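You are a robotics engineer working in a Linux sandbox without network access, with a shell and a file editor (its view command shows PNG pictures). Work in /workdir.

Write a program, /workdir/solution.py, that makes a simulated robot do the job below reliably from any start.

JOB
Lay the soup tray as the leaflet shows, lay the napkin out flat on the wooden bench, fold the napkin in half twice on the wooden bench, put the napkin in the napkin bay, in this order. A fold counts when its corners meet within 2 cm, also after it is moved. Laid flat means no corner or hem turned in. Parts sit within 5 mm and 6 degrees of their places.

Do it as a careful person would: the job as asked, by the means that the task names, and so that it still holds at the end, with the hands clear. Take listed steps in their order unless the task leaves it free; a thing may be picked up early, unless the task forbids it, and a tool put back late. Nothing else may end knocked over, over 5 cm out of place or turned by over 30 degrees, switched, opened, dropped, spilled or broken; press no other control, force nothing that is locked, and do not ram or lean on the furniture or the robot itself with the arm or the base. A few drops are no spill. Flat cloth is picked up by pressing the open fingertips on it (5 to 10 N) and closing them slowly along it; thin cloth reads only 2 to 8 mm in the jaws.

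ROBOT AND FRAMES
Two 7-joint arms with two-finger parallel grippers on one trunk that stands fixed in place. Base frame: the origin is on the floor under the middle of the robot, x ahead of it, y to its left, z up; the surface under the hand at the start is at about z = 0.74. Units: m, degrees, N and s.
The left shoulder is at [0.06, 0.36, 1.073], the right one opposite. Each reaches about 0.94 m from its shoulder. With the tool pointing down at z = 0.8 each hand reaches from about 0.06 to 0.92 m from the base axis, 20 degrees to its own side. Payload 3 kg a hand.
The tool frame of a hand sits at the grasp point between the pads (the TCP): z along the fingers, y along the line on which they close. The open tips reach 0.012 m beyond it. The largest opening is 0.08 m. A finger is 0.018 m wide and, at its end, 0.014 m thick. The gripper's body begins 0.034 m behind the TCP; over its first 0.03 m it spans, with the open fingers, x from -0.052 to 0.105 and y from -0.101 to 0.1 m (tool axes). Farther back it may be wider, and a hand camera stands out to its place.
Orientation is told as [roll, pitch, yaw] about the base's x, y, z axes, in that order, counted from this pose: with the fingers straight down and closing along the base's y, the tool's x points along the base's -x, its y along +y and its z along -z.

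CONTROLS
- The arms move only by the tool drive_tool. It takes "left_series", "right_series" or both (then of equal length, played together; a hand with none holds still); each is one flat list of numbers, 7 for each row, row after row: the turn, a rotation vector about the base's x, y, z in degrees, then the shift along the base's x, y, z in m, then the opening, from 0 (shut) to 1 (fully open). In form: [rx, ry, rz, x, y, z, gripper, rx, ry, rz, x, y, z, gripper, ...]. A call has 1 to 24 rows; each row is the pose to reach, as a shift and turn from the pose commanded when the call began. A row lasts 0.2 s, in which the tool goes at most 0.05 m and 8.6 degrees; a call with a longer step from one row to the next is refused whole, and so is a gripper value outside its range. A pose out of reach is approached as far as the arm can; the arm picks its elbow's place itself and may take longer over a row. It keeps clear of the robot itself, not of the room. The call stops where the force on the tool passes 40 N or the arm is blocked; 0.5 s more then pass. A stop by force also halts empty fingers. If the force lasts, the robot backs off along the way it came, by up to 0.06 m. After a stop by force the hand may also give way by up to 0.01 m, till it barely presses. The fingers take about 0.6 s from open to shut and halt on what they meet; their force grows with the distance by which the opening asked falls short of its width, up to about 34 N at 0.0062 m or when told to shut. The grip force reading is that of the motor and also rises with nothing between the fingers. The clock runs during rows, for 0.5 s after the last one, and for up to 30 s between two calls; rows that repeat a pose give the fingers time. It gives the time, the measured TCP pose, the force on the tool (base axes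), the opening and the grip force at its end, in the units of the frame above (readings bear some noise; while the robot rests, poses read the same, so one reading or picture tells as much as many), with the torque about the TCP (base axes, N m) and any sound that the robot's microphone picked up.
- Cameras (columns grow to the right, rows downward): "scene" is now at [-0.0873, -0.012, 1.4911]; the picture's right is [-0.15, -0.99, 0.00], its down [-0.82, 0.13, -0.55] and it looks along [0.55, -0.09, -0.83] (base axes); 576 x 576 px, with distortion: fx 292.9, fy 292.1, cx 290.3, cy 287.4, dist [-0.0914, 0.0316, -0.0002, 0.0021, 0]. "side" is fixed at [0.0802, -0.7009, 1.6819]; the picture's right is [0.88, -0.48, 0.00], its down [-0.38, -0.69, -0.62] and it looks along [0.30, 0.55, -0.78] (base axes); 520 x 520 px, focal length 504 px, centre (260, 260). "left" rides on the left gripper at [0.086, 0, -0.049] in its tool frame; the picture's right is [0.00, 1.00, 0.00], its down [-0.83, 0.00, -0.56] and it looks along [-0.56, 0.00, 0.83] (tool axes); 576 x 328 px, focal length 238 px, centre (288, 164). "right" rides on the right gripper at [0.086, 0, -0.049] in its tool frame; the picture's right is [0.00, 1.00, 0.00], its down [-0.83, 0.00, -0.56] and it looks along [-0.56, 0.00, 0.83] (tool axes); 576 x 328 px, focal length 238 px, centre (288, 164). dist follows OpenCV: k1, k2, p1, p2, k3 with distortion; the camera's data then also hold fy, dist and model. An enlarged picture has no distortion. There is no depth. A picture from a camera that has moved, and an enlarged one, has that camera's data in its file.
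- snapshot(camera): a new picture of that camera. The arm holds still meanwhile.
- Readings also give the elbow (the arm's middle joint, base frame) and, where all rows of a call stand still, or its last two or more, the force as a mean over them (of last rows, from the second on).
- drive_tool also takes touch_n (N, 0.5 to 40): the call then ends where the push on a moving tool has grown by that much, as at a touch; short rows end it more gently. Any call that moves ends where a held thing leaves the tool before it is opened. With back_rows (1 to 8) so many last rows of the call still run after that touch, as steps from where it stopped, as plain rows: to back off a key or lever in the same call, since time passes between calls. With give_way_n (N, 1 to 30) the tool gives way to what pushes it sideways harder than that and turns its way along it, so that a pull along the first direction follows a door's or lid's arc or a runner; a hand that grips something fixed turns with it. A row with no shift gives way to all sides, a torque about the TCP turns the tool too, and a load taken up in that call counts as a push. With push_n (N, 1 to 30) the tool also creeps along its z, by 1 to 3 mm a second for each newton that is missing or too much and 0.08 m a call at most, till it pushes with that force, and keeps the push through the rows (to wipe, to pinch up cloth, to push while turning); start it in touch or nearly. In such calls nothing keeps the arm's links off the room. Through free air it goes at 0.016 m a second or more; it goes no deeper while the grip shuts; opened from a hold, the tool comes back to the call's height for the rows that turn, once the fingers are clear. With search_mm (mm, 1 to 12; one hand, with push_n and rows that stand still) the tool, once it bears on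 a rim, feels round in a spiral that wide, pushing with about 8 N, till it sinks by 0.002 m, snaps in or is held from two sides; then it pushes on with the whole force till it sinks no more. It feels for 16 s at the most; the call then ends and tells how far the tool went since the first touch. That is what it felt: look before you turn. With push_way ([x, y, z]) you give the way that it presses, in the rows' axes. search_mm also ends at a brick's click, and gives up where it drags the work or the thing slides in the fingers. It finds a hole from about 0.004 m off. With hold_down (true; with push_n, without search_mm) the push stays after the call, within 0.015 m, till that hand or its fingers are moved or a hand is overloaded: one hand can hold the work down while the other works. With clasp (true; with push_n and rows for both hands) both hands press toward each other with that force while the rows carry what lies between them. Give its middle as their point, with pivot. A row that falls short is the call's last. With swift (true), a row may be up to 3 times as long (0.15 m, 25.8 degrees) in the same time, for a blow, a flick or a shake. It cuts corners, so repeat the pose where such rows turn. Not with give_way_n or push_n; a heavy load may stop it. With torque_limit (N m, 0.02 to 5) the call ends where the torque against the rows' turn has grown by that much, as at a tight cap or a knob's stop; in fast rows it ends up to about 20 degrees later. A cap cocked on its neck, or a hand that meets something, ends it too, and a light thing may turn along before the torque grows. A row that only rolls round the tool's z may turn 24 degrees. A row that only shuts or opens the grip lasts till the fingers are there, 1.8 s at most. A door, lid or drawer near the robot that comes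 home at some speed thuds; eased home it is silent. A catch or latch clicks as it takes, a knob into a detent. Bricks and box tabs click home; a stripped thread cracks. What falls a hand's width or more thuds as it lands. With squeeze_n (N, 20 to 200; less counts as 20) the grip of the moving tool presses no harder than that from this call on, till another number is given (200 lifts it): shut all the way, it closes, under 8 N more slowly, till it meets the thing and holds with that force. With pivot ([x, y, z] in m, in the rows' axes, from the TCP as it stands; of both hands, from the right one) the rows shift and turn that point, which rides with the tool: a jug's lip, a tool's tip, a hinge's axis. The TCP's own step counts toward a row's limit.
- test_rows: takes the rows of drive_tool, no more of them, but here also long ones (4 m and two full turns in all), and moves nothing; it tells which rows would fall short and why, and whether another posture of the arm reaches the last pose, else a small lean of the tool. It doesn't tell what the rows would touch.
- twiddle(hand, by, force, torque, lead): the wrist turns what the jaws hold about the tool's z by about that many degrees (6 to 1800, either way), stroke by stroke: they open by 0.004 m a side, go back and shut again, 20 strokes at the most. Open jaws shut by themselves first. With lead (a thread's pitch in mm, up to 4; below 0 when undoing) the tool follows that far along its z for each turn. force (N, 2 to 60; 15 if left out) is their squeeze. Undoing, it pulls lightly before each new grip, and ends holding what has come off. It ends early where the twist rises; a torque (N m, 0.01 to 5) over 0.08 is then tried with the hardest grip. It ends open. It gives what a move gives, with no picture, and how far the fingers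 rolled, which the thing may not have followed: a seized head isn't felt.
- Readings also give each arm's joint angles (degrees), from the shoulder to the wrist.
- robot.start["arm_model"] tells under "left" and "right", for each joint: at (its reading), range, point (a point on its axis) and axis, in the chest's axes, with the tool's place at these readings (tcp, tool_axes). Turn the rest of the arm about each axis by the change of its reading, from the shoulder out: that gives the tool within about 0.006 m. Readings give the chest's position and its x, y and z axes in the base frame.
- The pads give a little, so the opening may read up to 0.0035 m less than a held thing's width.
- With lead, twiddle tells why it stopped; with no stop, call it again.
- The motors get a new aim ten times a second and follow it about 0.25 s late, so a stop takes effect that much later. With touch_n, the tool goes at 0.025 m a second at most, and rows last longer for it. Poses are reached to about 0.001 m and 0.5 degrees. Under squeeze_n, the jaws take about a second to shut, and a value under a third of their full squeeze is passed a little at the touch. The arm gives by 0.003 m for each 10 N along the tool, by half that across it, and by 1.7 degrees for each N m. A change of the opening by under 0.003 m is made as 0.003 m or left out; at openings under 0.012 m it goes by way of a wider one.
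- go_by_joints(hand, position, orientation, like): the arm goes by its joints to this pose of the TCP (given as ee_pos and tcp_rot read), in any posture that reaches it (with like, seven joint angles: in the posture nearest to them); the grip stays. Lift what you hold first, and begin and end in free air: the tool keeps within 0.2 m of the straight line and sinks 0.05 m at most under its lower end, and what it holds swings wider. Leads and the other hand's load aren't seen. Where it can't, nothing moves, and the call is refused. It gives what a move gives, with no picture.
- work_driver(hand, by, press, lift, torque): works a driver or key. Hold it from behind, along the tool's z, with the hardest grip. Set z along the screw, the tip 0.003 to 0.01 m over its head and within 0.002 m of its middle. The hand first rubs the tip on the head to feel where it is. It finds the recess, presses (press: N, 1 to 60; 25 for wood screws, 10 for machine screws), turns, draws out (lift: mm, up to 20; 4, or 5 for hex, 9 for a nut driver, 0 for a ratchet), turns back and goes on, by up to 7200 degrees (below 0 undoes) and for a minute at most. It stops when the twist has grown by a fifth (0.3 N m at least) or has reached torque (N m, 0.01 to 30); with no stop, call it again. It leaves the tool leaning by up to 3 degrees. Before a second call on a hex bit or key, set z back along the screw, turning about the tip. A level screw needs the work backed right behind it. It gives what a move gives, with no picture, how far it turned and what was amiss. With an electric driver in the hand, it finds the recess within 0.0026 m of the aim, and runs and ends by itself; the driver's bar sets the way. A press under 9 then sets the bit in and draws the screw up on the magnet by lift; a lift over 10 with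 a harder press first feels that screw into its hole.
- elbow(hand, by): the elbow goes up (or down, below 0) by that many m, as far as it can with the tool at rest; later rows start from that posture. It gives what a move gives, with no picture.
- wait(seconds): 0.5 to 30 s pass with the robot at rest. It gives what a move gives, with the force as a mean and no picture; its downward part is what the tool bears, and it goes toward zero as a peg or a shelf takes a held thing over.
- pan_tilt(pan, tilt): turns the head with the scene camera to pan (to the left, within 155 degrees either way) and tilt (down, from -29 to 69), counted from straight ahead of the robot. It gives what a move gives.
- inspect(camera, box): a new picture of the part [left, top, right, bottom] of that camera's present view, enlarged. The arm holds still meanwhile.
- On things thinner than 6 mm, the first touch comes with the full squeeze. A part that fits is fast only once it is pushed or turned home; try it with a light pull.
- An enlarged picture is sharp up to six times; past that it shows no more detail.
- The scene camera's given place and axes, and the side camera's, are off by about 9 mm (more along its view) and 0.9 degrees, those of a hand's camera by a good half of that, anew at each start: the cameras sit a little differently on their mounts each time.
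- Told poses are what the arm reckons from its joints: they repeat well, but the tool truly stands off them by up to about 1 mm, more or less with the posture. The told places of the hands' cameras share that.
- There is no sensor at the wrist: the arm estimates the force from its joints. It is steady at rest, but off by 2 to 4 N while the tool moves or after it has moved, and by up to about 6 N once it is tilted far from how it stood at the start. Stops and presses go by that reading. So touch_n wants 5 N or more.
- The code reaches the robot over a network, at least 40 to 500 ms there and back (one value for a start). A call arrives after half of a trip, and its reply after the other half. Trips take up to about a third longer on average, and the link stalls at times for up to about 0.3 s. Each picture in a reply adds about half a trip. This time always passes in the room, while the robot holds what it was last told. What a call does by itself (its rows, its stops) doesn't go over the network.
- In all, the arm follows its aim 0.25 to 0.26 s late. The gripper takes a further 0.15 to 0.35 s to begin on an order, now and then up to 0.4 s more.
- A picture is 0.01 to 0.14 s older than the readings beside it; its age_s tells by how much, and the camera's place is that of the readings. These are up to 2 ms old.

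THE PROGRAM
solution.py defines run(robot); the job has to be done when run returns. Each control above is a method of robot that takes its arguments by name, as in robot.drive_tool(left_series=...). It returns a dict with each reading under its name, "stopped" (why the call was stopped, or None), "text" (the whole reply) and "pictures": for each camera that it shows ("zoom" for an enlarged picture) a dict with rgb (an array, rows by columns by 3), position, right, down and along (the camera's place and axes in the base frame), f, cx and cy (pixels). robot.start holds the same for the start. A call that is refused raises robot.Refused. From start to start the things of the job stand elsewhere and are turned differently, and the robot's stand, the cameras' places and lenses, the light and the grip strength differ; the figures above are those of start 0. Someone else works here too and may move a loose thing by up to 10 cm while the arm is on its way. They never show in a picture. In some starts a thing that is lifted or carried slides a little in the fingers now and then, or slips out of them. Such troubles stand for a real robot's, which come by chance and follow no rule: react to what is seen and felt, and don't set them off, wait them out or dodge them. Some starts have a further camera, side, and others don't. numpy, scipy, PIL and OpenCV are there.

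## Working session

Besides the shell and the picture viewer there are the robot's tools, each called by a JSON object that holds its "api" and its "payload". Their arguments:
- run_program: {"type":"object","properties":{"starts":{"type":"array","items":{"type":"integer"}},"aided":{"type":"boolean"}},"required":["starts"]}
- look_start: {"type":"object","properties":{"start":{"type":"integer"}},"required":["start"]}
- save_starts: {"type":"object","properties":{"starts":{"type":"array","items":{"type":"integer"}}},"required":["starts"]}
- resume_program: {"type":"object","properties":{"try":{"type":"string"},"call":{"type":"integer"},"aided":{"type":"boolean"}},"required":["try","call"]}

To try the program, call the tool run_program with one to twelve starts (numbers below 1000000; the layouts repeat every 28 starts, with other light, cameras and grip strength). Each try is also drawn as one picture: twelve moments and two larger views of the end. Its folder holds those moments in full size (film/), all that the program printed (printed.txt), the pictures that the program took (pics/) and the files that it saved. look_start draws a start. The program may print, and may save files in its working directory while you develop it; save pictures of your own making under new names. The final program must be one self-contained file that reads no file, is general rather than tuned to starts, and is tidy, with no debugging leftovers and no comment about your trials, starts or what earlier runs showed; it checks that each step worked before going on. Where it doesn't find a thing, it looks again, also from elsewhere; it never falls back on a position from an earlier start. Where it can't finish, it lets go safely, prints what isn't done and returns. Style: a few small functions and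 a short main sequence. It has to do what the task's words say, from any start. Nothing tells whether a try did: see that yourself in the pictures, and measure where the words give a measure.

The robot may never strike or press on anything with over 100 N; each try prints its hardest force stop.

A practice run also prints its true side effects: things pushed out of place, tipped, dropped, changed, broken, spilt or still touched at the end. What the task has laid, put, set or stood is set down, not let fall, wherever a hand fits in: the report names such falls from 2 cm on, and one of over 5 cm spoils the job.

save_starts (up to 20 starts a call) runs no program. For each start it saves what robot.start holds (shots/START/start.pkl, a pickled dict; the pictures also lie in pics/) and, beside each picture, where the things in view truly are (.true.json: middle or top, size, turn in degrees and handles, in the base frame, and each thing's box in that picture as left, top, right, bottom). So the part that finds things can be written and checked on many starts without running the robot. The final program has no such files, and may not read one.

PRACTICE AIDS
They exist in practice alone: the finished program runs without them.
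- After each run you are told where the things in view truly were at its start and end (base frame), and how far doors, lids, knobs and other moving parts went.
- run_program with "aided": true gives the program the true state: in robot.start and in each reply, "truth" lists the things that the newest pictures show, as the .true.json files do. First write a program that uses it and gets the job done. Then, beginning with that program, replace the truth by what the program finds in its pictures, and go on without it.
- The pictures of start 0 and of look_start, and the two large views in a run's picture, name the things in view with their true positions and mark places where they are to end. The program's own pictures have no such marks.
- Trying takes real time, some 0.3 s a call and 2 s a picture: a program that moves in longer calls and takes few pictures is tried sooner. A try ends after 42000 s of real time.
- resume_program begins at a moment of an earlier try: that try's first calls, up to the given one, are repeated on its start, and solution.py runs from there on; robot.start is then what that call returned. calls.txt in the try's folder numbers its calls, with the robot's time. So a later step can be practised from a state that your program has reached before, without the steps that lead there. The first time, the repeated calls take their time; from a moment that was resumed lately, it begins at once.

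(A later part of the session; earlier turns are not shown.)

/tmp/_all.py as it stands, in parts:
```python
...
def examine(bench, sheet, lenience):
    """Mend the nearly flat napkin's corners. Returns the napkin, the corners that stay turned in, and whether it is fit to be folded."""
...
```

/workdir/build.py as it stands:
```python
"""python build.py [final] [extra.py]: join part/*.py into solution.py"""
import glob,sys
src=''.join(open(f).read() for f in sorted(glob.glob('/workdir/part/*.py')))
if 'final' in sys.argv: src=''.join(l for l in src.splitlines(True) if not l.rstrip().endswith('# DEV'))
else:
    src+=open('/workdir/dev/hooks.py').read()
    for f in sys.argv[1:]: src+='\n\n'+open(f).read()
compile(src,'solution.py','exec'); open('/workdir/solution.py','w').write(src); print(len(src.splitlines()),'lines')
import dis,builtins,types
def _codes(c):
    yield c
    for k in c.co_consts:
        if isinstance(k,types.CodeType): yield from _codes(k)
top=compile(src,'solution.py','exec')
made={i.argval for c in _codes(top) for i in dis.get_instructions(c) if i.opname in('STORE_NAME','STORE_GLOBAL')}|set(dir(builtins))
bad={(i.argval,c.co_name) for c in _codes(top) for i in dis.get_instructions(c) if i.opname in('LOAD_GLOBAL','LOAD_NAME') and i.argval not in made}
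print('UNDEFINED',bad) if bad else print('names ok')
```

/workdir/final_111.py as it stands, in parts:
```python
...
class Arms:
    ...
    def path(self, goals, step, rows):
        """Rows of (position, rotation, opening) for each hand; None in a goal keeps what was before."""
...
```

```bash
cd /workdir && cat dev/full_run.py; sed -n 1,200p dev/hooks.py | grep -n "^def " ; sed -n 84,238p part/50_bench.py
```

```text
def start_no(robot):
    return _STARTS.get(tuple(float(x) for x in np.round(robot.start['left_ee_pos'],3)),0)
_run,_stand,_look,_put=run,stand_clear,look_at_napkin,put_in_bay
def look_at_napkin(bench,xy,span=0.42):
    sheet=_look(bench,xy,span)
    if span<0.35 and sheet.share<0.35:
        p=sheet.view.project(np.c_[sheet.outline,np.full(len(sheet.outline),BENCH+.005)]); a,b=p.min(0)-12,p.max(0)+12
        with contextlib.suppress(Exception): bench.arms.look('left',[int(max(a[0],0)),int(max(a[1],0)),int(min(b[0],576)),int(min(b[1],328))]); note('  zoom',_D['n'])
    return sheet
def stand_clear(bench):
    note('JOB END t=%d'%_D['sim'])
    try:
        while _D['sim']<_D['limit']-330 and bench.pieces and not bench.held and bench.left:
            serve_napkin(bench); note('DONE t=%d'%_D['sim'])
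    except Unfinished as trouble: note('UNFINISHED',trouble)
    _stand(bench)
def run(robot):
    _D['watch']=True; _D['limit']=1900; s=start_no(robot); _D['snaps']=('in bay',); _D['c']=s
    note('start',s)
    robot.pan_tilt(pan=10,tilt=52)
    try: _run(robot); note('END')
    except Exception:
        import traceback; note('CRASH',traceback.format_exc())
_STARTS={(0.496, 0.175, 1.02): 0, (0.518, 0.177, 1.041): 1, (0.601, 0.231, 1.052): 2, (0.539, 0.196, 1.068): 3, (0.577, 0.224, 1.039): 4, (0.5, 0.152, 0.999): 5, (0.602, 0.341, 1.073): 6, (0.406, 0.056, 1.067): 7, (0.508, 0.179, 1.046): 8, (0.632, 0.28, 1.065): 9, (0.546, 0.287, 1.076): 10, (0.437, 0.278, 1.038): 11, (0.613, 0.281, 1.048): 12, (0.541, 0.272, 1.045): 13, (0.594, 0.186, 0.999): 14, (0.601, 0.212, 1.014): 15, (0.477, 0.274, 1.029): 16, (0.605, 0.242, 1.035): 17, (0.596, 0.336, 0.978): 18, (0.629, 0.187, 1.016): 19, (0.54, 0.174, 1.031): 20, (0.581, 0.255, 1.047): 21, (0.65, 0.253, 1.061): 22, (0.619, 0.213, 0.978): 23, (0.637, 0.162, 1.003): 24, (0.577, 0.165, 1.036): 25, (0.564, 0.221, 0.999): 26, (0.492, 0.18, 1.069): 27}
8:def _fmt(x):
13:def note(*a):
20:def note_move(arms,path,origin,options):
23:def note_view(arms,hand,reply,view):
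29:def _true(piece):
34:def note_piece(tag,piece,before=None):
36:def note_tray(tag,tray,quality,mount=None):
39:def note_leaflet(L):
42:def note_held(arms,held,seen):
47:def _nap():
53:def note_sheet(sheet):
55:def note_cloth(arms,tag):
59:def _snap(arms,tag,cams):
63:def _off(hold):
69:def note_snap(arms,tag,end=None,cams=HANDS):
74:def note_corners(hold,corners):
77:def note_fold(n):
79:def note_strip(bench,end):
86:def note_quarter(bench,corners):
92:def enough_lays():
96:def note_step(bench,name):
99:def note_ears(corners,gaps):
102:def note_ear(view,xy,tip,gap,out):
    def route(self, hand, position, rotation):
        """Poses that lead up, across at the lowest safe height, and down to this pose."""
        relief, start = self.relief(), self.arms.pose(hand)
        solid = np.vstack([hand_points(self.arms.width(hand))] + ([self.held.skin()] if self.held and hand == "right" else []))
        yaws = [yaw_and_lean(hand, *pose)[0] for pose in (start, (position, rotation))]
        count = int(max(np.linalg.norm(position - start[0]) / 0.04, abs(yaws[1] - yaws[0]) / 6.5)) + 2
        straight = between(hand, start, (position, rotation), np.linspace(0, 1, count))
        level, way = BENCH, straight
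        for _ in range(2):
            rises = [(p[2], relief.rise(solid @ r.T + p)[-1] + 0.015) for p, r in way]
            level = max([level] + [z + rise for z, rise in rises if rise > 0])
            way = [eased(hand, at(p, max(p[2], level)), r) for p, r in straight]
        return way[int(start[0][2] > level):] + [(position, rotation)] * int(position[2] < level)

    def travel(self, hand, position, rotation, opening=None):
        """Move over everything on the bench to this pose, or as near to it as the arm comes with ease."""
        for _ in range(3):
            way = self.route(hand, position, rotation)
            stopped = self.arms.go(*({hand: (*pose, opening if k else None)} for k, pose in enumerate(way, len(way) == 1)))
            if not stopped or "left the tool" in stopped:
                return
            here, turned = self.arms.pose(hand)
            self.arms.go({hand: eased(hand, at(here, max(here[2], BENCH + 0.22)), turned)})
            self.arms.repose(hand, *eased(hand, at(position, max(position[2], BENCH + 0.24)), rotation))
        raise Unfinished(f"the {hand} arm cannot get to {np.round(position, 2)}")

    def rest(self, hand):
        self.travel(hand, REST[hand], tool(0), FULLY_OPEN)

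    def look(self, hand):
        return self.arms.look(hand).without([self.held.moved(*self.arms.pose("right"))] if self.held else [])

    def view(self, hand, xy, span, yaw, slant, z=BENCH, spin=0):
        """A picture of this place from so far away, or from as near to that as the arm gets."""
        target = at(xy, z)
        position, rotation = viewpoint(target, span, yaw, slant, spin)
        leans = [turn(np.cross(UP, target - SHOULDER[hand]), lean) for lean in sorted(range(-30, 31, 2), key=abs)]
        pose = min(((target + lean @ (position - target), lean @ rotation) for lean in leans), key=lambda pose: max(stretch(hand, *pose), 0.74))
        with contextlib.suppress(Unfinished):
            self.travel(hand, *pose, None if self.held else FULLY_OPEN)
        return self.look(hand)

    def set_tray(self, tray):
        """Take this for the tray's pose; what stands on it has gone along."""
        self.pieces = [moved_with(p, self.tray, tray) if self.is_on_tray(p.middle) else p for p in self.pieces]
        self.tray = tray

    def find_tray(self, hand):
        """Find the tray, and by it this camera's true place on its mount and the colour of the bench's wood."""
        arms, side = self.arms, 1 if hand == "right" else -1
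        for xy in ((0.45, -0.05), (0.45, -0.25), (0.45, 0.1), (0.38, -0.1)):
            overview = self.view(hand, xy, 0.48, 0, 0)
            tray, _, quality = fit_tray(search_tray(overview), [overview])
            note("tray searched", tray, quality)  # DEV
            if quality > 0.3:
                self.set_tray(tray)
                yaw = heading(at(tray, 0) - SHOULDER[hand])
                views = [overview] + [self.view(hand, tray, span, yaw + side * a, slant) for span, a, slant in ((0.34, 60, 15), (0.26, -90, 20))]
                views = [view.without(self.pieces) for view in views]
                tray, mount, quality = fit_tray(tray, views, arms.mount[hand], (0.014, 0.01, 0.006, 0.003, 0.002))
                note_tray("tray", tray, quality, mount)  # DEV
                if quality > 0.5:
                    self.set_tray(tray)
                    arms.mount[hand], arms.wood[hand] = mount, arms.wood[hand] + wood_tint(overview, tray)
                    return
        raise Unfinished("the tray was not found")

    def find_edges(self):
        """Where the bench ends in front and on the left: lines that two views agree on, with no bright wood beyond."""
        corner, step, rises = np.array([0.18, self.tray[1] + 0.26]), np.repeat([-1.0, 1.0], 4), []
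        for middle in ((0.25, 0.1), (0.32, 0.18)):
            view = self.view("left", corner + middle, 0.45, 0, 0)
            wood = ground(view, ramp(view.tint.sum(2), -0.2, 0) * ramp(view.light, -1.4, -0.4), BENCH, corner, (170, 260), CELL)
            rises.append([np.correlate(np.median(wood[:110, :130], axis=1), step), np.correlate(np.median(wood[90:], axis=0), -step)])
        self.front, self.left = corner + CELL * np.array([np.minimum(*rise).argmax() + 4 for rise in zip(*rises)])
        note("edges", self.front, self.left)  # DEV

    def follow_tray(self, hand, view):
        """Bring the tray's pose up to date by this view, or seek the tray anew if it has been moved."""
        tray, _, quality = fit_tray(self.tray, [view.without(self.pieces)], reaches=(0.005, 0.002, 0.001), slack=(0.002, 0.002, 0.3))
        note_tray("local", tray, quality)  # DEV
        if quality > 0.45:
            self.set_tray(tray)
        else:
            self.find_tray(hand)

    def find_leaflet(self):
        self.leaflet = search_leaflet([self.view("right", (0.72, y), 0.5, yaw, 42) for y, yaw in ((-0.02, 0), (-0.2, 0))])
        note_leaflet(self.leaflet)  # DEV

    def note_clutter(self, views):
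        """Enter the tableware's board and the cloth that lies about, both more yellow than the bench."""
        for yellow, z, top in ((0.14, 0.01, 0.01), (0.44, 0.03, 0.06)):
            seen = [ground(view, view.free, BENCH + z, CORNER, CELLS, CELL) for view in views]
            shown = [ground(view, view.free & (view.tint[..., 1] > yellow), BENCH + z, CORNER, CELLS, CELL) for view in views]
            patch = cv2.morphologyEx(np.uint8(sum(shown) > 0.6 * sum(seen)), cv2.MORPH_OPEN, disc(0.012))
            self.heights = np.maximum(self.heights, BENCH + top * patch.astype(np.float32))

    def missing(self):
        return {kind: count - have for kind, count in COUNTS.items() if (have := sum(p.kind == kind for p in self.pieces)) < count}

    def find_pieces(self, near):
        """Look round this place, then over the rest of the bench, till every piece is found."""
        places = [(near, 0.42, 0), (near, 0.32, 35), (WARE, 0.42, 20), (self.tray, 0.42, 0), ((0.6, -0.55), 0.42, 0),
                  ((0.4, -0.65), 0.42, 0), ((0.45, 0.1), 0.42, 35)]
        for xy, span, yaw in places + [(xy, span - 0.06, yaw - 25) for xy, span, yaw in places]:
            if not self.missing():
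                return
            views = [self.view("right", xy, span, yaw + a, slant) for a, slant in ((90, 25), (0, 0), (-70, 25))]
            self.note_clutter(views)
            for kind, count in self.missing().items():
                self.pieces += search_pieces(kind, count, views, self, xy, 1.6 * span)
        if self.missing():
            raise Unfinished("not found: " + ", ".join(self.missing()))

    def beside(self, piece):
        """The pieces but this one and those that it stands on or under."""
        return [other for other in self.pieces if distance(other.middle, piece.middle) > 0.02]

    def seen_again(self, piece, view):
        """The piece as this view shows it, or None if it is no longer about there."""
        view = view.without(self.beside(piece))
        fit = fit_piece(piece, [view], SLIDING, (0.005, 0.003, 0.002))
        fit.colour = coloured_share(fit, [view])
        note_piece("again", fit, piece)  # DEV
        return fit if convincing(fit, expected=True) and np.linalg.norm(fit.middle - piece.middle) < 0.012 else None

    def refresh(self, piece, view):
        """The piece as this view shows it. If that leaves doubt, it is measured or sought, and None is returned."""
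        seen = self.seen_again(piece, view)
        if seen and (piece.measured or (convincing(seen) and distance(seen.middle, piece.middle) < 0.004 and piece.tilt() < 1)):
            self.pieces[self.pieces.index(piece)] = seen
            return seen
        return self.measure(piece)

    def check_pieces(self, view, pieces):
        """Seek again those of these pieces that this view should show where they were, and does not."""
        self.seek([piece for piece in pieces
                   if view.without(self.beside(piece)).sees(piece.skin()).mean() > 0.7 and not self.seen_again(piece, view)])

    def measure(self, piece):
        """Fit the piece anew from three sides, or else seek it."""
        yaw = heading(piece.middle - SHOULDER["right"]) + 30
        views = [self.view("right", piece.middle, 0.24, yaw + a, 25, piece.middle[2]).without(self.beside(piece)) for a in (80, 0, -80)]
        fit = best_fit(piece.kind, piece.middle, [piece.lowest()], views)
        note_piece("measured", fit, piece)  # DEV
        if convincing(fit, expected=distance(fit.middle, piece.middle) < 0.006):
            self.pieces[self.pieces.index(piece)], fit.measured = fit, True
        else:
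            self.seek([piece])

    def seek(self, gone):
        self.pieces = [piece for piece in self.pieces if piece not in gone]
        if gone:
            self.find_pieces(gone[0].middle)
```

```bash
cd /workdir && sed -i "s/_D\['limit'\]=1900/_D['limit']=2300/" dev/full_run.py && python build.py dev/full_run.py
```

```text
2309 lines
names ok
```

{"api": "run_program", "payload": {"starts": [85,87,88,90,92,94,96,100,101,103,104,95], "aided": true}}

```text
start 85: the program ran to its end; ended at 2348 s after 1273 calls; force stops 0; side effects: none; picture: runs/113_start85/film.png
truly, at the start (base frame, m): soup tray middle [0.436, -0.153, 0.751], turned -178.0 degrees; straw bowl stand middle [0.281, -0.448, 0.762], turned -131.0 degrees; clay soup bowl middle [0.294, -0.688, 0.777], turned -140.0 degrees; soup bowl lid middle [0.443, -0.563, 0.771], turned -90.0 degrees; sauce dish middle [0.644, -0.555, 0.757], turned 13.0 degrees; sauce dish middle [0.577, -0.662, 0.767], turned 66.0 degrees; sauce dish middle [0.498, -0.635, 0.767], turned -90.0 degrees; cork coaster middle [0.43, -0.409, 0.754], turned 9.0 degrees; red clay tumbler middle [0.518, -0.459, 0.786], turned -90.0 degrees; salt shaker middle [0.656, -0.468, 0.769], turned -126.0 degrees; napkin middle [0.785, 0.268, 0.756], its own corners [[0.752, 0.24, 0.741], [0.739, 0.266, 0.772], [0.724, 0.328, 0.741], [0.876, 0.213, 0.741]], 28% lying open; wooden bench top [0.63, -0.2, 0.74], turned -90.0 degrees; napkin bay top [0.497, -0.105, 0.746], turned -178.0 degrees; tray leaflet middle [0.78, -0.171, 0.873], turned -90.0 degrees; table ware board middle [0.44, -0.545, 0.745], turned -90.0 degrees
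truly, at the end (base frame, m): soup tray middle [0.436, -0.154, 0.751], turned -178.0 degrees; straw bowl stand middle [0.335, -0.074, 0.758], turned -101.0 degrees; clay soup bowl middle [0.336, -0.074, 0.782], turned 54.0 degrees; soup bowl lid middle [0.336, -0.074, 0.827], turned -15.0 degrees; sauce dish middle [0.559, -0.25, 0.763], turned 48.0 degrees; sauce dish middle [0.409, -0.254, 0.763], turned 102.0 degrees; sauce dish middle [0.483, -0.252, 0.763], turned -55.0 degrees; cork coaster middle [0.333, -0.184, 0.753], turned -31.0 degrees; red clay tumbler middle [0.332, -0.185, 0.792], turned -72.0 degrees; salt shaker middle [0.322, -0.267, 0.775], turned -29.0 degrees; napkin middle [0.584, 0.23, 0.742], its own corners [[0.491, 0.037, 0.742], [0.778, 0.141, 0.741], [0.671, 0.413, 0.741], [0.392, 0.323, 0.747]], 96% lying open; wooden bench top [0.63, -0.2, 0.74], turned -90.0 degrees; napkin bay top [0.497, -0.105, 0.746], turned -178.0 degrees; table ware board middle [0.44, -0.545, 0.745], turned -90.0 degrees

start 87: the program ran to its end; ended at 2117 s after 1142 calls; force stops 0; side effects: none; picture: runs/113_start87/film.png
truly, at the start (base frame, m): soup tray middle [0.492, -0.069, 0.751], turned -87.0 degrees; straw bowl stand middle [0.356, -0.434, 0.762], turned 20.0 degrees; clay soup bowl middle [0.339, -0.6, 0.781], turned -91.0 degrees; soup bowl lid middle [0.493, -0.513, 0.771], turned -90.0 degrees; sauce dish middle [0.715, -0.531, 0.757], turned -73.0 degrees; sauce dish middle [0.625, -0.565, 0.767], turned -90.0 degrees; sauce dish middle [0.548, -0.585, 0.767], turned -90.0 degrees; cork coaster middle [0.484, -0.409, 0.757], turned -90.0 degrees; red clay tumbler middle [0.7, -0.407, 0.776], turned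 179.0 degrees; salt shaker middle [0.556, -0.427, 0.779], turned 12.0 degrees; napkin middle [0.81, 0.344, 0.754], its own corners [[0.778, 0.307, 0.741], [0.721, 0.362, 0.741], [0.821, 0.453, 0.741], [0.91, 0.265, 0.741]], 38% lying open; wooden bench top [0.68, -0.15, 0.74], turned -90.0 degrees; napkin bay top [0.442, -0.009, 0.746], turned -87.0 degrees; tray leaflet middle [0.817, -0.114, 0.873], turned -82.0 degrees; table ware board middle [0.49, -0.495, 0.745], turned -90.0 degrees
truly, at the end (base frame, m): soup tray middle [0.492, -0.069, 0.751], turned -87.0 degrees; straw bowl stand middle [0.417, -0.171, 0.758], turned 60.0 degrees; clay soup bowl middle [0.417, -0.172, 0.782], turned -26.0 degrees; soup bowl lid middle [0.418, -0.172, 0.827], turned -42.0 degrees; sauce dish middle [0.585, 0.056, 0.763], turned -31.0 degrees; sauce dish middle [0.589, -0.019, 0.763], turned -6.0 degrees; sauce dish middle [0.594, -0.093, 0.763], turned -36.0 degrees; cork coaster middle [0.527, -0.172, 0.753], turned -144.0 degrees; red clay tumbler middle [0.527, -0.172, 0.792], turned -175.0 degrees; salt shaker middle [0.609, -0.18, 0.775], turned 42.0 degrees; napkin middle [0.453, -0.008, 0.756], its own corners [[0.495, 0.078, 0.751], [0.494, 0.076, 0.752], [0.491, 0.077, 0.747], [0.496, 0.077, 0.75]], 20% lying open; wooden bench top [0.68, -0.15, 0.74], turned -90.0 degrees; napkin bay top [0.442, -0.009, 0.746], turned -87.0 degrees; table ware board middle [0.49, -0.495, 0.745], turned -90.0 degrees

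start 88: the program ran to its end; ended at 2060 s after 1000 calls; force stops 0; side effects: none; picture: runs/113_start88/film.png
truly, at the start (base frame, m): soup tray middle [0.407, -0.07, 0.751], turned -90.0 degrees; straw bowl stand middle [0.328, -0.379, 0.762], turned -90.0 degrees; clay soup bowl middle [0.306, -0.55, 0.781], turned -68.0 degrees; soup bowl lid middle [0.443, -0.463, 0.771], turned -90.0 degrees; sauce dish middle [0.556, -0.407, 0.767], turned 140.0 degrees; sauce dish middle [0.575, -0.515, 0.767], turned -90.0 degrees; sauce dish middle [0.447, -0.589, 0.757], turned -46.0 degrees; cork coaster middle [0.434, -0.359, 0.757], turned -90.0 degrees; red clay tumbler middle [0.669, -0.376, 0.776], turned 114.0 degrees; salt shaker middle [0.671, -0.511, 0.769], turned -133.0 degrees; napkin middle [0.813, 0.384, 0.757], its own corners [[0.787, 0.36, 0.741], [0.762, 0.389, 0.758], [0.758, 0.452, 0.742], [0.905, 0.324, 0.741]], 28% lying open; wooden bench top [0.63, -0.1, 0.74], turned -90.0 degrees; napkin bay top [0.361, -0.008, 0.746], turned -90.0 degrees; tray leaflet middle [0.732, -0.098, 0.873], turned -91.0 degrees; table ware board middle [0.44, -0.445, 0.745], turned -90.0 degrees
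truly, at the end (base frame, m): soup tray middle [0.407, -0.07, 0.751], turned -90.0 degrees; straw bowl stand middle [0.325, -0.17, 0.758], turned -64.0 degrees; clay soup bowl middle [0.327, -0.17, 0.782], turned -14.0 degrees; soup bowl lid middle [0.325, -0.171, 0.827], turned -36.0 degrees; sauce dish middle [0.509, 0.049, 0.763], turned -172.0 degrees; sauce dish middle [0.508, -0.026, 0.763], turned -36.0 degrees; sauce dish middle [0.507, -0.101, 0.763], turned 21.0 degrees; cork coaster middle [0.436, -0.175, 0.753], turned -71.0 degrees; red clay tumbler middle [0.436, -0.176, 0.792], turned 120.0 degrees; salt shaker middle [0.517, -0.188, 0.775], turned -151.0 degrees; napkin middle [0.364, 0.001, 0.753], its own corners [[0.421, 0.07, 0.752], [0.412, 0.083, 0.747], [0.416, 0.078, 0.748], [0.421, 0.078, 0.748]], 24% lying open; wooden bench top [0.63, -0.1, 0.74], turned -90.0 degrees; napkin bay top [0.361, -0.008, 0.746], turned -90.0 degrees; table ware board middle [0.44, -0.445, 0.745], turned -90.0 degrees; yellow t-shirt middle [0.769, -0.635, 0.775], its own corners (two of the hem, then the upper outer ends) [[0.689, -0.63, 0.742], [0.764, -0.612, 0.741], [0.786, -0.733, 0.741], [0.709, -0.562, 0.743]], the middle of its top edge [0.861, -0.687, 0.742], 17% lying open

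start 90: the program ran to its end; ended at 1516 s after 752 calls; force stops 2, the hardest at 72 N; side effects: none; picture: runs/113_start90/film.png
truly, at the start (base frame, m): soup tray middle [0.454, -0.077, 0.751], turned -97.0 degrees; straw bowl stand middle [0.269, -0.413, 0.762], turned -96.0 degrees; clay soup bowl middle [0.304, -0.546, 0.781], turned -171.0 degrees; soup bowl lid middle [0.432, -0.456, 0.771], turned -88.0 degrees; sauce dish middle [0.563, -0.413, 0.767], turned -88.0 degrees; sauce dish middle [0.541, -0.547, 0.767], turned -50.0 degrees; sauce dish middle [0.429, -0.552, 0.767], turned -81.0 degrees; cork coaster middle [0.42, -0.352, 0.757], turned -88.0 degrees; red clay tumbler middle [0.504, -0.349, 0.786], turned -88.0 degrees; salt shaker middle [0.664, -0.412, 0.769], turned 148.0 degrees; napkin middle [0.834, 0.411, 0.758], its own corners [[0.805, 0.379, 0.741], [0.777, 0.456, 0.78], [0.783, 0.482, 0.741], [0.909, 0.354, 0.741]], 26% lying open; wooden bench top [0.63, -0.1, 0.74], turned -90.0 degrees; napkin bay top [0.414, -0.01, 0.746], turned -97.0 degrees; tray leaflet middle [0.785, -0.052, 0.873], turned -101.0 degrees; table ware board middle [0.429, -0.438, 0.745], turned -88.0 degrees
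truly, at the end (base frame, m): soup tray middle [0.454, -0.077, 0.751], turned -97.0 degrees; straw bowl stand middle [0.362, -0.166, 0.758], turned -138.0 degrees; clay soup bowl middle [0.362, -0.167, 0.782], turned -136.0 degrees; soup bowl lid middle [0.338, -0.342, 0.771], turned 104.0 degrees; sauce dish middle [0.567, 0.031, 0.763], turned 2.0 degrees; sauce dish middle [0.559, -0.043, 0.763], turned 4.0 degrees; sauce dish middle [0.55, -0.118, 0.763], turned -27.0 degrees; cork coaster middle [0.47, -0.183, 0.753], turned 20.0 degrees; red clay tumbler middle [0.469, -0.185, 0.792], turned -94.0 degrees; salt shaker middle [0.549, -0.206, 0.775], turned 165.0 degrees; napkin middle [0.412, -0.004, 0.755], its own corners [[0.475, 0.07, 0.747], [0.479, 0.064, 0.756], [0.48, 0.061, 0.755], [0.47, 0.07, 0.747]], 24% lying open; wooden bench top [0.63, -0.1, 0.74], turned -90.0 degrees; napkin bay top [0.415, -0.009, 0.746], turned -97.0 degrees; table ware board middle [0.429, -0.438, 0.745], turned -88.0 degrees; yellow t-shirt middle [0.769, -0.635, 0.775], its own corners (two of the hem, then the upper outer ends) [[0.688, -0.63, 0.742], [0.764, -0.612, 0.741], [0.785, -0.733, 0.741], [0.708, -0.562, 0.743]], the middle of its top edge [0.861, -0.687, 0.742], 17% lying open
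Stopped, because the tray was not found. Not done: check the tray once more

start 92: the program ran to its end; ended at 2480 s after 1308 calls; force stops 0; side effects: none; picture: runs/113_start92/film.png
truly, at the start (base frame, m): soup tray middle [0.478, -0.122, 0.751], turned -167.0 degrees; straw bowl stand middle [0.329, -0.405, 0.762], turned -114.0 degrees; clay soup bowl middle [0.34, -0.584, 0.781], turned -5.0 degrees; soup bowl lid middle [0.498, -0.515, 0.771], turned -88.0 degrees; sauce dish middle [0.628, -0.471, 0.767], turned -88.0 degrees; sauce dish middle [0.627, -0.597, 0.767], turned -100.0 degrees; sauce dish middle [0.501, -0.642, 0.757], turned -31.0 degrees; cork coaster middle [0.485, -0.411, 0.757], turned -88.0 degrees; red clay tumbler middle [0.731, -0.447, 0.776], turned -76.0 degrees; salt shaker middle [0.707, -0.519, 0.769], turned 130.0 degrees; napkin middle [0.857, 0.317, 0.756], its own corners [[0.837, 0.279, 0.741], [0.77, 0.301, 0.751], [0.793, 0.371, 0.743], [0.972, 0.29, 0.741]], 32% lying open; wooden bench top [0.68, -0.15, 0.74], turned -90.0 degrees; napkin bay top [0.528, -0.062, 0.746], turned -167.0 degrees; table ware board middle [0.494, -0.497, 0.745], turned -88.0 degrees; tray leaflet middle [0.835, -0.112, 0.873], turned -94.0 degrees
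truly, at the end (base frame, m): soup tray middle [0.478, -0.121, 0.751], turned -167.0 degrees; straw bowl stand middle [0.363, -0.061, 0.758], turned -112.0 degrees; clay soup bowl middle [0.364, -0.061, 0.782], turned 70.0 degrees; soup bowl lid middle [0.364, -0.063, 0.827], turned -22.0 degrees; sauce dish middle [0.617, -0.192, 0.763], turned -64.0 degrees; sauce dish middle [0.544, -0.208, 0.763], turned -74.0 degrees; sauce dish middle [0.471, -0.223, 0.763], turned 11.0 degrees; cork coaster middle [0.383, -0.171, 0.753], turned -106.0 degrees; red clay tumbler middle [0.382, -0.171, 0.792], turned -33.0 degrees; salt shaker middle [0.386, -0.253, 0.775], turned -122.0 degrees; napkin middle [0.529, -0.058, 0.753], its own corners [[0.56, 0.034, 0.749], [0.554, 0.037, 0.747], [0.568, 0.029, 0.75], [0.561, 0.035, 0.753]], 23% lying open; wooden bench top [0.68, -0.15, 0.74], turned -90.0 degrees; napkin bay top [0.528, -0.062, 0.746], turned -167.0 degrees; table ware board middle [0.494, -0.497, 0.745], turned -88.0 degrees

start 94: the program ran to its end; ended at 2402 s after 1291 calls; force stops 1, the hardest at 52 N; side effects: none; picture: runs/113_start94/film.png
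truly, at the start (base frame, m): soup tray middle [0.431, -0.054, 0.751], turned -79.0 degrees; straw bowl stand middle [0.289, -0.376, 0.762], turned 167.0 degrees; clay soup bowl middle [0.295, -0.587, 0.777], turned -36.0 degrees; soup bowl lid middle [0.443, -0.463, 0.771], turned -90.0 degrees; sauce dish middle [0.619, -0.403, 0.763], turned 99.0 degrees; sauce dish middle [0.548, -0.487, 0.767], turned -67.0 degrees; sauce dish middle [0.487, -0.58, 0.762], turned 51.0 degrees; cork coaster middle [0.434, -0.359, 0.757], turned -90.0 degrees; red clay tumbler middle [0.518, -0.359, 0.786], turned -90.0 degrees; salt shaker middle [0.658, -0.477, 0.769], turned 71.0 degrees; napkin middle [0.823, 0.377, 0.753], its own corners [[0.784, 0.352, 0.741], [0.755, 0.426, 0.741], [0.836, 0.527, 0.741], [0.901, 0.28, 0.741]], 38% lying open; wooden bench top [0.63, -0.1, 0.74], turned -90.0 degrees; napkin bay top [0.372, -0.002, 0.746], turned -79.0 degrees; tray leaflet middle [0.762, -0.067, 0.873], turned -82.0 degrees; table ware board middle [0.44, -0.445, 0.745], turned -90.0 degrees
truly, at the end (base frame, m): soup tray middle [0.43, -0.054, 0.751], turned -79.0 degrees; straw bowl stand middle [0.37, -0.166, 0.758], turned -133.0 degrees; clay soup bowl middle [0.369, -0.166, 0.782], turned 58.0 degrees; soup bowl lid middle [0.369, -0.167, 0.827], turned -41.0 degrees; sauce dish middle [0.505, 0.084, 0.763], turned -164.0 degrees; sauce dish middle [0.521, 0.01, 0.763], turned -26.0 degrees; sauce dish middle [0.534, -0.064, 0.763], turned 42.0 degrees; cork coaster middle [0.478, -0.15, 0.753], turned 24.0 degrees; red clay tumbler middle [0.478, -0.152, 0.792], turned -78.0 degrees; salt shaker middle [0.561, -0.147, 0.775], turned 100.0 degrees; napkin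 middle [0.609, 0.358, 0.742], its own corners [[0.626, 0.567, 0.741], [0.817, 0.349, 0.745], [0.593, 0.144, 0.741], [0.403, 0.379, 0.745]], 97% lying open; wooden bench top [0.63, -0.1, 0.74], turned -90.0 degrees; napkin bay top [0.372, -0.002, 0.746], turned -79.0 degrees; table ware board middle [0.44, -0.445, 0.745], turned -90.0 degrees; yellow t-shirt middle [0.769, -0.635, 0.775], its own corners (two of the hem, then the upper outer ends) [[0.688, -0.63, 0.742], [0.764, -0.612, 0.741], [0.785, -0.733, 0.741], [0.708, -0.562, 0.743]], the middle of its top edge [0.861, -0.687, 0.742], 17% lying open

start 96: the program ran to its end; ended at 2326 s after 1286 calls; force stops 0; side effects: none; picture: runs/113_start96/film.png
truly, at the start (base frame, m): soup tray middle [0.433, -0.073, 0.751], turned 5.0 degrees; straw bowl stand middle [0.305, -0.374, 0.762], turned 52.0 degrees; clay soup bowl middle [0.305, -0.55, 0.781], turned 17.0 degrees; soup bowl lid middle [0.443, -0.463, 0.771], turned -90.0 degrees; sauce dish middle [0.602, -0.441, 0.767], turned 36.0 degrees; sauce dish middle [0.547, -0.539, 0.767], turned 5.0 degrees; sauce dish middle [0.464, -0.589, 0.757], turned 120.0 degrees; cork coaster middle [0.425, -0.344, 0.757], turned 43.0 degrees; red clay tumbler middle [0.518, -0.359, 0.786], turned -90.0 degrees; salt shaker middle [0.646, -0.365, 0.756], turned 85.0 degrees; napkin middle [0.852, 0.368, 0.756], its own corners [[0.838, 0.331, 0.741], [0.773, 0.366, 0.748], [0.772, 0.421, 0.743], [0.939, 0.353, 0.741]], 27% lying open; wooden bench top [0.63, -0.1, 0.74], turned -90.0 degrees; napkin bay top [0.375, -0.125, 0.746], turned 5.0 degrees; tray leaflet middle [0.768, -0.049, 0.873], turned -81.0 degrees; table ware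 board middle [0.44, -0.445, 0.745], turned -90.0 degrees
truly, at the end (base frame, m): soup tray middle [0.433, -0.074, 0.751], turned 5.0 degrees; straw bowl stand middle [0.547, -0.146, 0.761], turned -94.0 degrees; clay soup bowl middle [0.54, -0.146, 0.785], turned 56.0 degrees; soup bowl lid middle [0.538, -0.147, 0.83], turned -113.0 degrees; sauce dish middle [0.306, 0.014, 0.763], turned 125.0 degrees; sauce dish middle [0.381, 0.022, 0.763], turned 35.0 degrees; sauce dish middle [0.455, 0.029, 0.763], turned 151.0 degrees; cork coaster middle [0.537, -0.037, 0.753], turned 50.0 degrees; red clay tumbler middle [0.536, -0.037, 0.792], turned -60.0 degrees; salt shaker middle [0.542, 0.045, 0.775], turned 114.0 degrees; napkin middle [0.542, 0.346, 0.742], its own corners [[0.561, 0.131, 0.741], [0.754, 0.365, 0.747], [0.522, 0.56, 0.741], [0.337, 0.334, 0.741]], 100% lying open; wooden bench top [0.63, -0.1, 0.74], turned -90.0 degrees; napkin bay top [0.375, -0.125, 0.746], turned 5.0 degrees; table ware board middle [0.44, -0.445, 0.745], turned -90.0 degrees; yellow t-shirt middle [0.769, -0.635, 0.775], its own corners (two of the hem, then the upper outer ends) [[0.688, -0.63, 0.742], [0.764, -0.612, 0.741], [0.785, -0.733, 0.741], [0.708, -0.562, 0.743]], the middle of its top edge [0.861, -0.687, 0.742], 17% lying open
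Stopped, because out of practice time. Not done: lay the napkin flat, fold it twice and put it in its bay; check the tray once more

start 100: the program ran to its end; ended at 2341 s after 1271 calls; force stops 0; side effects: none; picture: runs/113_start100/film.png
truly, at the start (base frame, m): soup tray middle [0.484, -0.08, 0.751], turned -89.0 degrees; straw bowl stand middle [0.359, -0.337, 0.762], turned 108.0 degrees; clay soup bowl middle [0.343, -0.487, 0.781], turned -89.0 degrees; soup bowl lid middle [0.493, -0.413, 0.771], turned -90.0 degrees; sauce dish middle [0.625, -0.375, 0.767], turned -90.0 degrees; sauce dish middle [0.625, -0.465, 0.767], turned -90.0 degrees; sauce dish middle [0.548, -0.485, 0.767], turned -90.0 degrees; cork coaster middle [0.512, -0.302, 0.757], turned 81.0 degrees; red clay tumbler middle [0.587, -0.295, 0.786], turned -88.0 degrees; salt shaker middle [0.721, -0.371, 0.769], turned 175.0 degrees; napkin middle [0.835, 0.448, 0.758], its own corners [[0.805, 0.414, 0.741], [0.782, 0.473, 0.786], [0.78, 0.499, 0.749], [0.906, 0.384, 0.741]], 26% lying open; wooden bench top [0.68, -0.05, 0.74], turned -90.0 degrees; napkin bay top [0.437, -0.019, 0.746], turned -89.0 degrees; tray leaflet middle [0.808, -0.026, 0.873], turned -83.0 degrees; table ware board middle [0.49, -0.395, 0.745], turned -90.0 degrees
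truly, at the end (base frame, m): soup tray middle [0.485, -0.08, 0.751], turned -89.0 degrees; straw bowl stand middle [0.404, -0.18, 0.758], turned 126.0 degrees; clay soup bowl middle [0.407, -0.179, 0.782], turned -60.0 degrees; soup bowl lid middle [0.405, -0.18, 0.827], turned -54.0 degrees; sauce dish middle [0.583, 0.041, 0.763], turned 24.0 degrees; sauce dish middle [0.584, -0.034, 0.763], turned -48.0 degrees; sauce dish middle [0.585, -0.109, 0.763], turned -48.0 degrees; cork coaster middle [0.513, -0.186, 0.753], turned 99.0 degrees; red clay tumbler middle [0.514, -0.185, 0.792], turned -100.0 degrees; salt shaker middle [0.596, -0.195, 0.775], turned -167.0 degrees; napkin middle [0.562, 0.327, 0.742], its own corners [[0.504, 0.533, 0.746], [0.356, 0.269, 0.741], [0.625, 0.122, 0.741], [0.745, 0.385, 0.741]], 98% lying open; wooden bench top [0.68, -0.05, 0.74], turned -90.0 degrees; napkin bay top [0.437, -0.019, 0.746], turned -89.0 degrees; table ware board middle [0.49, -0.395, 0.745], turned -90.0 degrees

start 101: the program ran to its end; ended at 2354 s after 1095 calls; force stops 0; side effects: none; picture: runs/113_start101/film.png
truly, at the start (base frame, m): soup tray middle [0.415, -0.021, 0.751], turned -96.0 degrees; straw bowl stand middle [0.328, -0.379, 0.762], turned -90.0 degrees; clay soup bowl middle [0.332, -0.507, 0.781], turned -90.0 degrees; soup bowl lid middle [0.443, -0.463, 0.771], turned -90.0 degrees; sauce dish middle [0.541, -0.429, 0.767], turned 9.0 degrees; sauce dish middle [0.575, -0.515, 0.767], turned -90.0 degrees; sauce dish middle [0.428, -0.588, 0.757], turned -6.0 degrees; cork coaster middle [0.434, -0.359, 0.757], turned -90.0 degrees; red clay tumbler middle [0.518, -0.359, 0.786], turned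 -90.0 degrees; salt shaker middle [0.638, -0.493, 0.769], turned -58.0 degrees; napkin middle [0.823, 0.398, 0.756], its own corners [[0.785, 0.377, 0.741], [0.76, 0.442, 0.743], [0.857, 0.534, 0.741], [0.87, 0.298, 0.741]], 34% lying open; wooden bench top [0.63, -0.1, 0.74], turned -90.0 degrees; napkin bay top [0.374, 0.045, 0.746], turned -96.0 degrees; tray leaflet middle [0.779, -0.047, 0.873], turned -97.0 degrees; table ware board middle [0.44, -0.445, 0.745], turned -90.0 degrees
truly, at the end (base frame, m): soup tray middle [0.415, -0.021, 0.751], turned -96.0 degrees; straw bowl stand middle [0.323, -0.111, 0.758], turned -38.0 degrees; clay soup bowl middle [0.324, -0.111, 0.782], turned -50.0 degrees; soup bowl lid middle [0.324, -0.112, 0.827], turned -30.0 degrees; sauce dish middle [0.526, 0.088, 0.763], turned 141.0 degrees; sauce dish middle [0.519, 0.013, 0.763], turned -36.0 degrees; sauce dish middle [0.511, -0.062, 0.763], turned 60.0 degrees; cork coaster middle [0.432, -0.127, 0.753], turned 30.0 degrees; red clay tumbler middle [0.433, -0.129, 0.792], turned -96.0 degrees; salt shaker middle [0.512, -0.149, 0.775], turned -9.0 degrees; napkin middle [0.573, 0.349, 0.746], its own corners [[0.391, 0.29, 0.741], [0.595, 0.188, 0.743], [0.663, 0.4, 0.742], [0.492, 0.511, 0.745]], 65% lying open; wooden bench top [0.63, -0.1, 0.74], turned -90.0 degrees; napkin bay top [0.374, 0.045, 0.746], turned -96.0 degrees; table ware board middle [0.44, -0.445, 0.745], turned -90.0 degrees; yellow t-shirt middle [0.769, -0.635, 0.775], its own corners (two of the hem, then the upper outer ends) [[0.689, -0.63, 0.742], [0.764, -0.612, 0.741], [0.786, -0.733, 0.741], [0.709, -0.562, 0.743]], the middle of its top edge [0.861, -0.687, 0.742], 17% lying open

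start 103: the program ran to its end; ended at 2381 s after 1084 calls; force stops 0; side effects: none; picture: runs/113_start103/film.png
truly, at the start (base frame, m): soup tray middle [0.486, -0.167, 0.751], turned -96.0 degrees; straw bowl stand middle [0.378, -0.479, 0.762], turned -90.0 degrees; clay soup bowl middle [0.343, -0.62, 0.781], turned -61.0 degrees; soup bowl lid middle [0.493, -0.563, 0.771], turned -90.0 degrees; sauce dish middle [0.625, -0.525, 0.767], turned -90.0 degrees; sauce dish middle [0.625, -0.615, 0.767], turned -90.0 degrees; sauce dish middle [0.538, -0.678, 0.763], turned -104.0 degrees; cork coaster middle [0.484, -0.459, 0.757], turned -90.0 degrees; red clay tumbler middle [0.725, -0.538, 0.776], turned 67.0 degrees; salt shaker middle [0.585, -0.457, 0.779], turned 75.0 degrees; napkin middle [0.79, 0.3, 0.753], its own corners [[0.752, 0.263, 0.74], [0.698, 0.312, 0.741], [0.783, 0.457, 0.741], [0.885, 0.218, 0.741]], 40% lying open; wooden bench top [0.68, -0.2, 0.74], turned -90.0 degrees; napkin bay top [0.446, -0.1, 0.746], turned -96.0 degrees; table ware board middle [0.49, -0.545, 0.745], turned -90.0 degrees; tray leaflet middle [0.788, -0.267, 0.873], turned -91.0 degrees
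truly, at the end (base frame, m): soup tray middle [0.486, -0.167, 0.751], turned -96.0 degrees; straw bowl stand middle [0.394, -0.258, 0.758], turned -53.0 degrees; clay soup bowl middle [0.395, -0.259, 0.782], turned -1.0 degrees; soup bowl lid middle [0.396, -0.258, 0.827], turned -43.0 degrees; sauce dish middle [0.599, -0.059, 0.763], turned 6.0 degrees; sauce dish middle [0.591, -0.133, 0.763], turned -42.0 degrees; sauce dish middle [0.581, -0.208, 0.763], turned -127.0 degrees; cork coaster middle [0.503, -0.274, 0.753], turned -90.0 degrees; red clay tumbler middle [0.503, -0.275, 0.792], turned 78.0 degrees; salt shaker middle [0.583, -0.296, 0.775], turned 94.0 degrees; napkin middle [0.452, -0.097, 0.757], its own corners [[0.504, -0.019, 0.747], [0.508, -0.02, 0.749], [0.506, -0.019, 0.753], [0.505, -0.023, 0.756]], 21% lying open; wooden bench top [0.68, -0.2, 0.74], turned -90.0 degrees; napkin bay top [0.446, -0.1, 0.746], turned -96.0 degrees; table ware board middle [0.49, -0.545, 0.745], turned -90.0 degrees
Stopped, because out of practice time. Not done: lay the napkin flat, fold it twice and put it in its bay; check the tray once more

start 104: the program ran to its end; ended at 2400 s after 1253 calls; force stops 0; side effects: none; picture: runs/113_start104/film.png
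truly, at the start (base frame, m): soup tray middle [0.401, -0.097, 0.751], turned -90.0 degrees; straw bowl stand middle [0.328, -0.379, 0.762], turned -90.0 degrees; clay soup bowl middle [0.295, -0.545, 0.781], turned 60.0 degrees; soup bowl lid middle [0.443, -0.463, 0.771], turned -90.0 degrees; sauce dish middle [0.621, -0.424, 0.762], turned 4.0 degrees; sauce dish middle [0.575, -0.515, 0.767], turned -90.0 degrees; sauce dish middle [0.561, -0.589, 0.757], turned -17.0 degrees; cork coaster middle [0.434, -0.359, 0.757], turned -90.0 degrees; red clay tumbler middle [0.517, -0.347, 0.786], turned -98.0 degrees; salt shaker middle [0.633, -0.359, 0.769], turned 24.0 degrees; napkin middle [0.793, 0.403, 0.756], its own corners [[0.775, 0.363, 0.74], [0.707, 0.397, 0.743], [0.737, 0.426, 0.757], [0.906, 0.36, 0.741]], 31% lying open; wooden bench top [0.63, -0.1, 0.74], turned -90.0 degrees; napkin bay top [0.354, -0.035, 0.746], turned -90.0 degrees; tray leaflet middle [0.767, -0.072, 0.873], turned -85.0 degrees; table ware board middle [0.44, -0.445, 0.745], turned -90.0 degrees; yellow t-shirt middle [0.769, -0.635, 0.775], its own corners (two of the hem, then the upper outer ends) [[0.688, -0.63, 0.742], [0.764, -0.612, 0.741], [0.785, -0.733, 0.741], [0.708, -0.562, 0.743]], the middle of its top edge [0.861, -0.687, 0.742], 17% lying open
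truly, at the end (base frame, m): soup tray middle [0.401, -0.097, 0.751], turned -90.0 degrees; straw bowl stand middle [0.321, -0.196, 0.758], turned -62.0 degrees; clay soup bowl middle [0.322, -0.194, 0.782], turned 125.0 degrees; soup bowl lid middle [0.312, -0.195, 0.832], turned -19.0 degrees; sauce dish middle [0.5, 0.022, 0.763], turned 58.0 degrees; sauce dish middle [0.501, -0.053, 0.763], turned -48.0 degrees; sauce dish middle [0.501, -0.128, 0.763], turned 37.0 degrees; cork coaster middle [0.43, -0.202, 0.753], turned -72.0 degrees; red clay tumbler middle [0.429, -0.202, 0.792], turned -97.0 degrees; salt shaker middle [0.512, -0.215, 0.775], turned 41.0 degrees; napkin middle [0.365, -0.029, 0.756], its own corners [[0.409, 0.048, 0.752], [0.409, 0.051, 0.749], [0.405, 0.05, 0.747], [0.403, 0.05, 0.746]], 20% lying open; wooden bench top [0.63, -0.1, 0.74], turned -90.0 degrees; napkin bay top [0.354, -0.035, 0.746], turned -90.0 degrees; table ware board middle [0.44, -0.445, 0.745], turned -90.0 degrees; yellow t-shirt middle [0.769, -0.635, 0.775], its own corners (two of the hem, then the upper outer ends) [[0.688, -0.63, 0.742], [0.764, -0.612, 0.741], [0.785, -0.733, 0.741], [0.708, -0.562, 0.743]], the middle of its top edge [0.861, -0.687, 0.742], 17% lying open
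Stopped, because not found: lid. Not done: lay the tray; lay the napkin flat, fold it twice and put it in its bay; check the tray once more

start 95: the program ran to its end; ended at 2345 s after 1277 calls; force stops 2, the hardest at 60 N; side effects: none; picture: runs/113_start95/film.png
truly, at the start (base frame, m): soup tray middle [0.439, 0.071, 0.751], turned -75.0 degrees; straw bowl stand middle [0.305, -0.295, 0.762], turned -86.0 degrees; clay soup bowl middle [0.296, -0.448, 0.781], turned -156.0 degrees; soup bowl lid middle [0.425, -0.371, 0.771], turned -86.0 degrees; sauce dish middle [0.566, -0.275, 0.767], turned 21.0 degrees; sauce dish middle [0.56, -0.415, 0.767], turned -86.0 degrees; sauce dish middle [0.553, -0.487, 0.757], turned 91.0 degrees; cork coaster middle [0.409, -0.268, 0.757], turned -86.0 degrees; red clay tumbler middle [0.489, -0.255, 0.786], turned 1.0 degrees; salt shaker middle [0.648, -0.347, 0.769], turned -42.0 degrees; napkin middle [0.774, 0.465, 0.754], its own corners [[0.736, 0.44, 0.741], [0.692, 0.497, 0.753], [0.79, 0.607, 0.741], [0.866, 0.376, 0.741]], 37% lying open; wooden bench top [0.63, 0.0, 0.74], turned -90.0 degrees; napkin bay top [0.377, 0.119, 0.746], turned -75.0 degrees; tray leaflet middle [0.778, 0.003, 0.873], turned -88.0 degrees; table ware board middle [0.421, -0.354, 0.745], turned -86.0 degrees
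truly, at the end (base frame, m): soup tray middle [0.438, 0.071, 0.751], turned -75.0 degrees; straw bowl stand middle [0.385, -0.046, 0.758], turned -40.0 degrees; clay soup bowl middle [0.386, -0.046, 0.782], turned -91.0 degrees; soup bowl lid middle [0.385, -0.047, 0.827], turned -38.0 degrees; sauce dish middle [0.502, 0.212, 0.763], turned 91.0 degrees; sauce dish middle [0.523, 0.14, 0.763], turned -39.0 degrees; sauce dish middle [0.542, 0.067, 0.763], turned 145.0 degrees; cork coaster middle [0.493, -0.023, 0.753], turned -152.0 degrees; red clay tumbler middle [0.494, -0.024, 0.792], turned 2.0 degrees; salt shaker middle [0.575, -0.016, 0.775], turned -13.0 degrees; napkin middle [0.484, 0.392, 0.743], its own corners [[0.609, 0.55, 0.741], [0.33, 0.531, 0.748], [0.348, 0.238, 0.747], [0.601, 0.28, 0.741]], 86% lying open; wooden bench top [0.63, 0.0, 0.74], turned -90.0 degrees; napkin bay top [0.377, 0.119, 0.746], turned -75.0 degrees; table ware board middle [0.421, -0.354, 0.745], turned -86.0 degrees; yellow t-shirt middle [0.769, -0.535, 0.775], its own corners (two of the hem, then the upper outer ends) [[0.688, -0.53, 0.742], [0.764, -0.512, 0.741], [0.785, -0.633, 0.741], [0.708, -0.462, 0.743]], the middle of its top edge [0.861, -0.587, 0.742], 17% lying open
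Stopped, because out of practice time. Not done: lay the napkin flat, fold it twice and put it in its bay; check the tray once more
```

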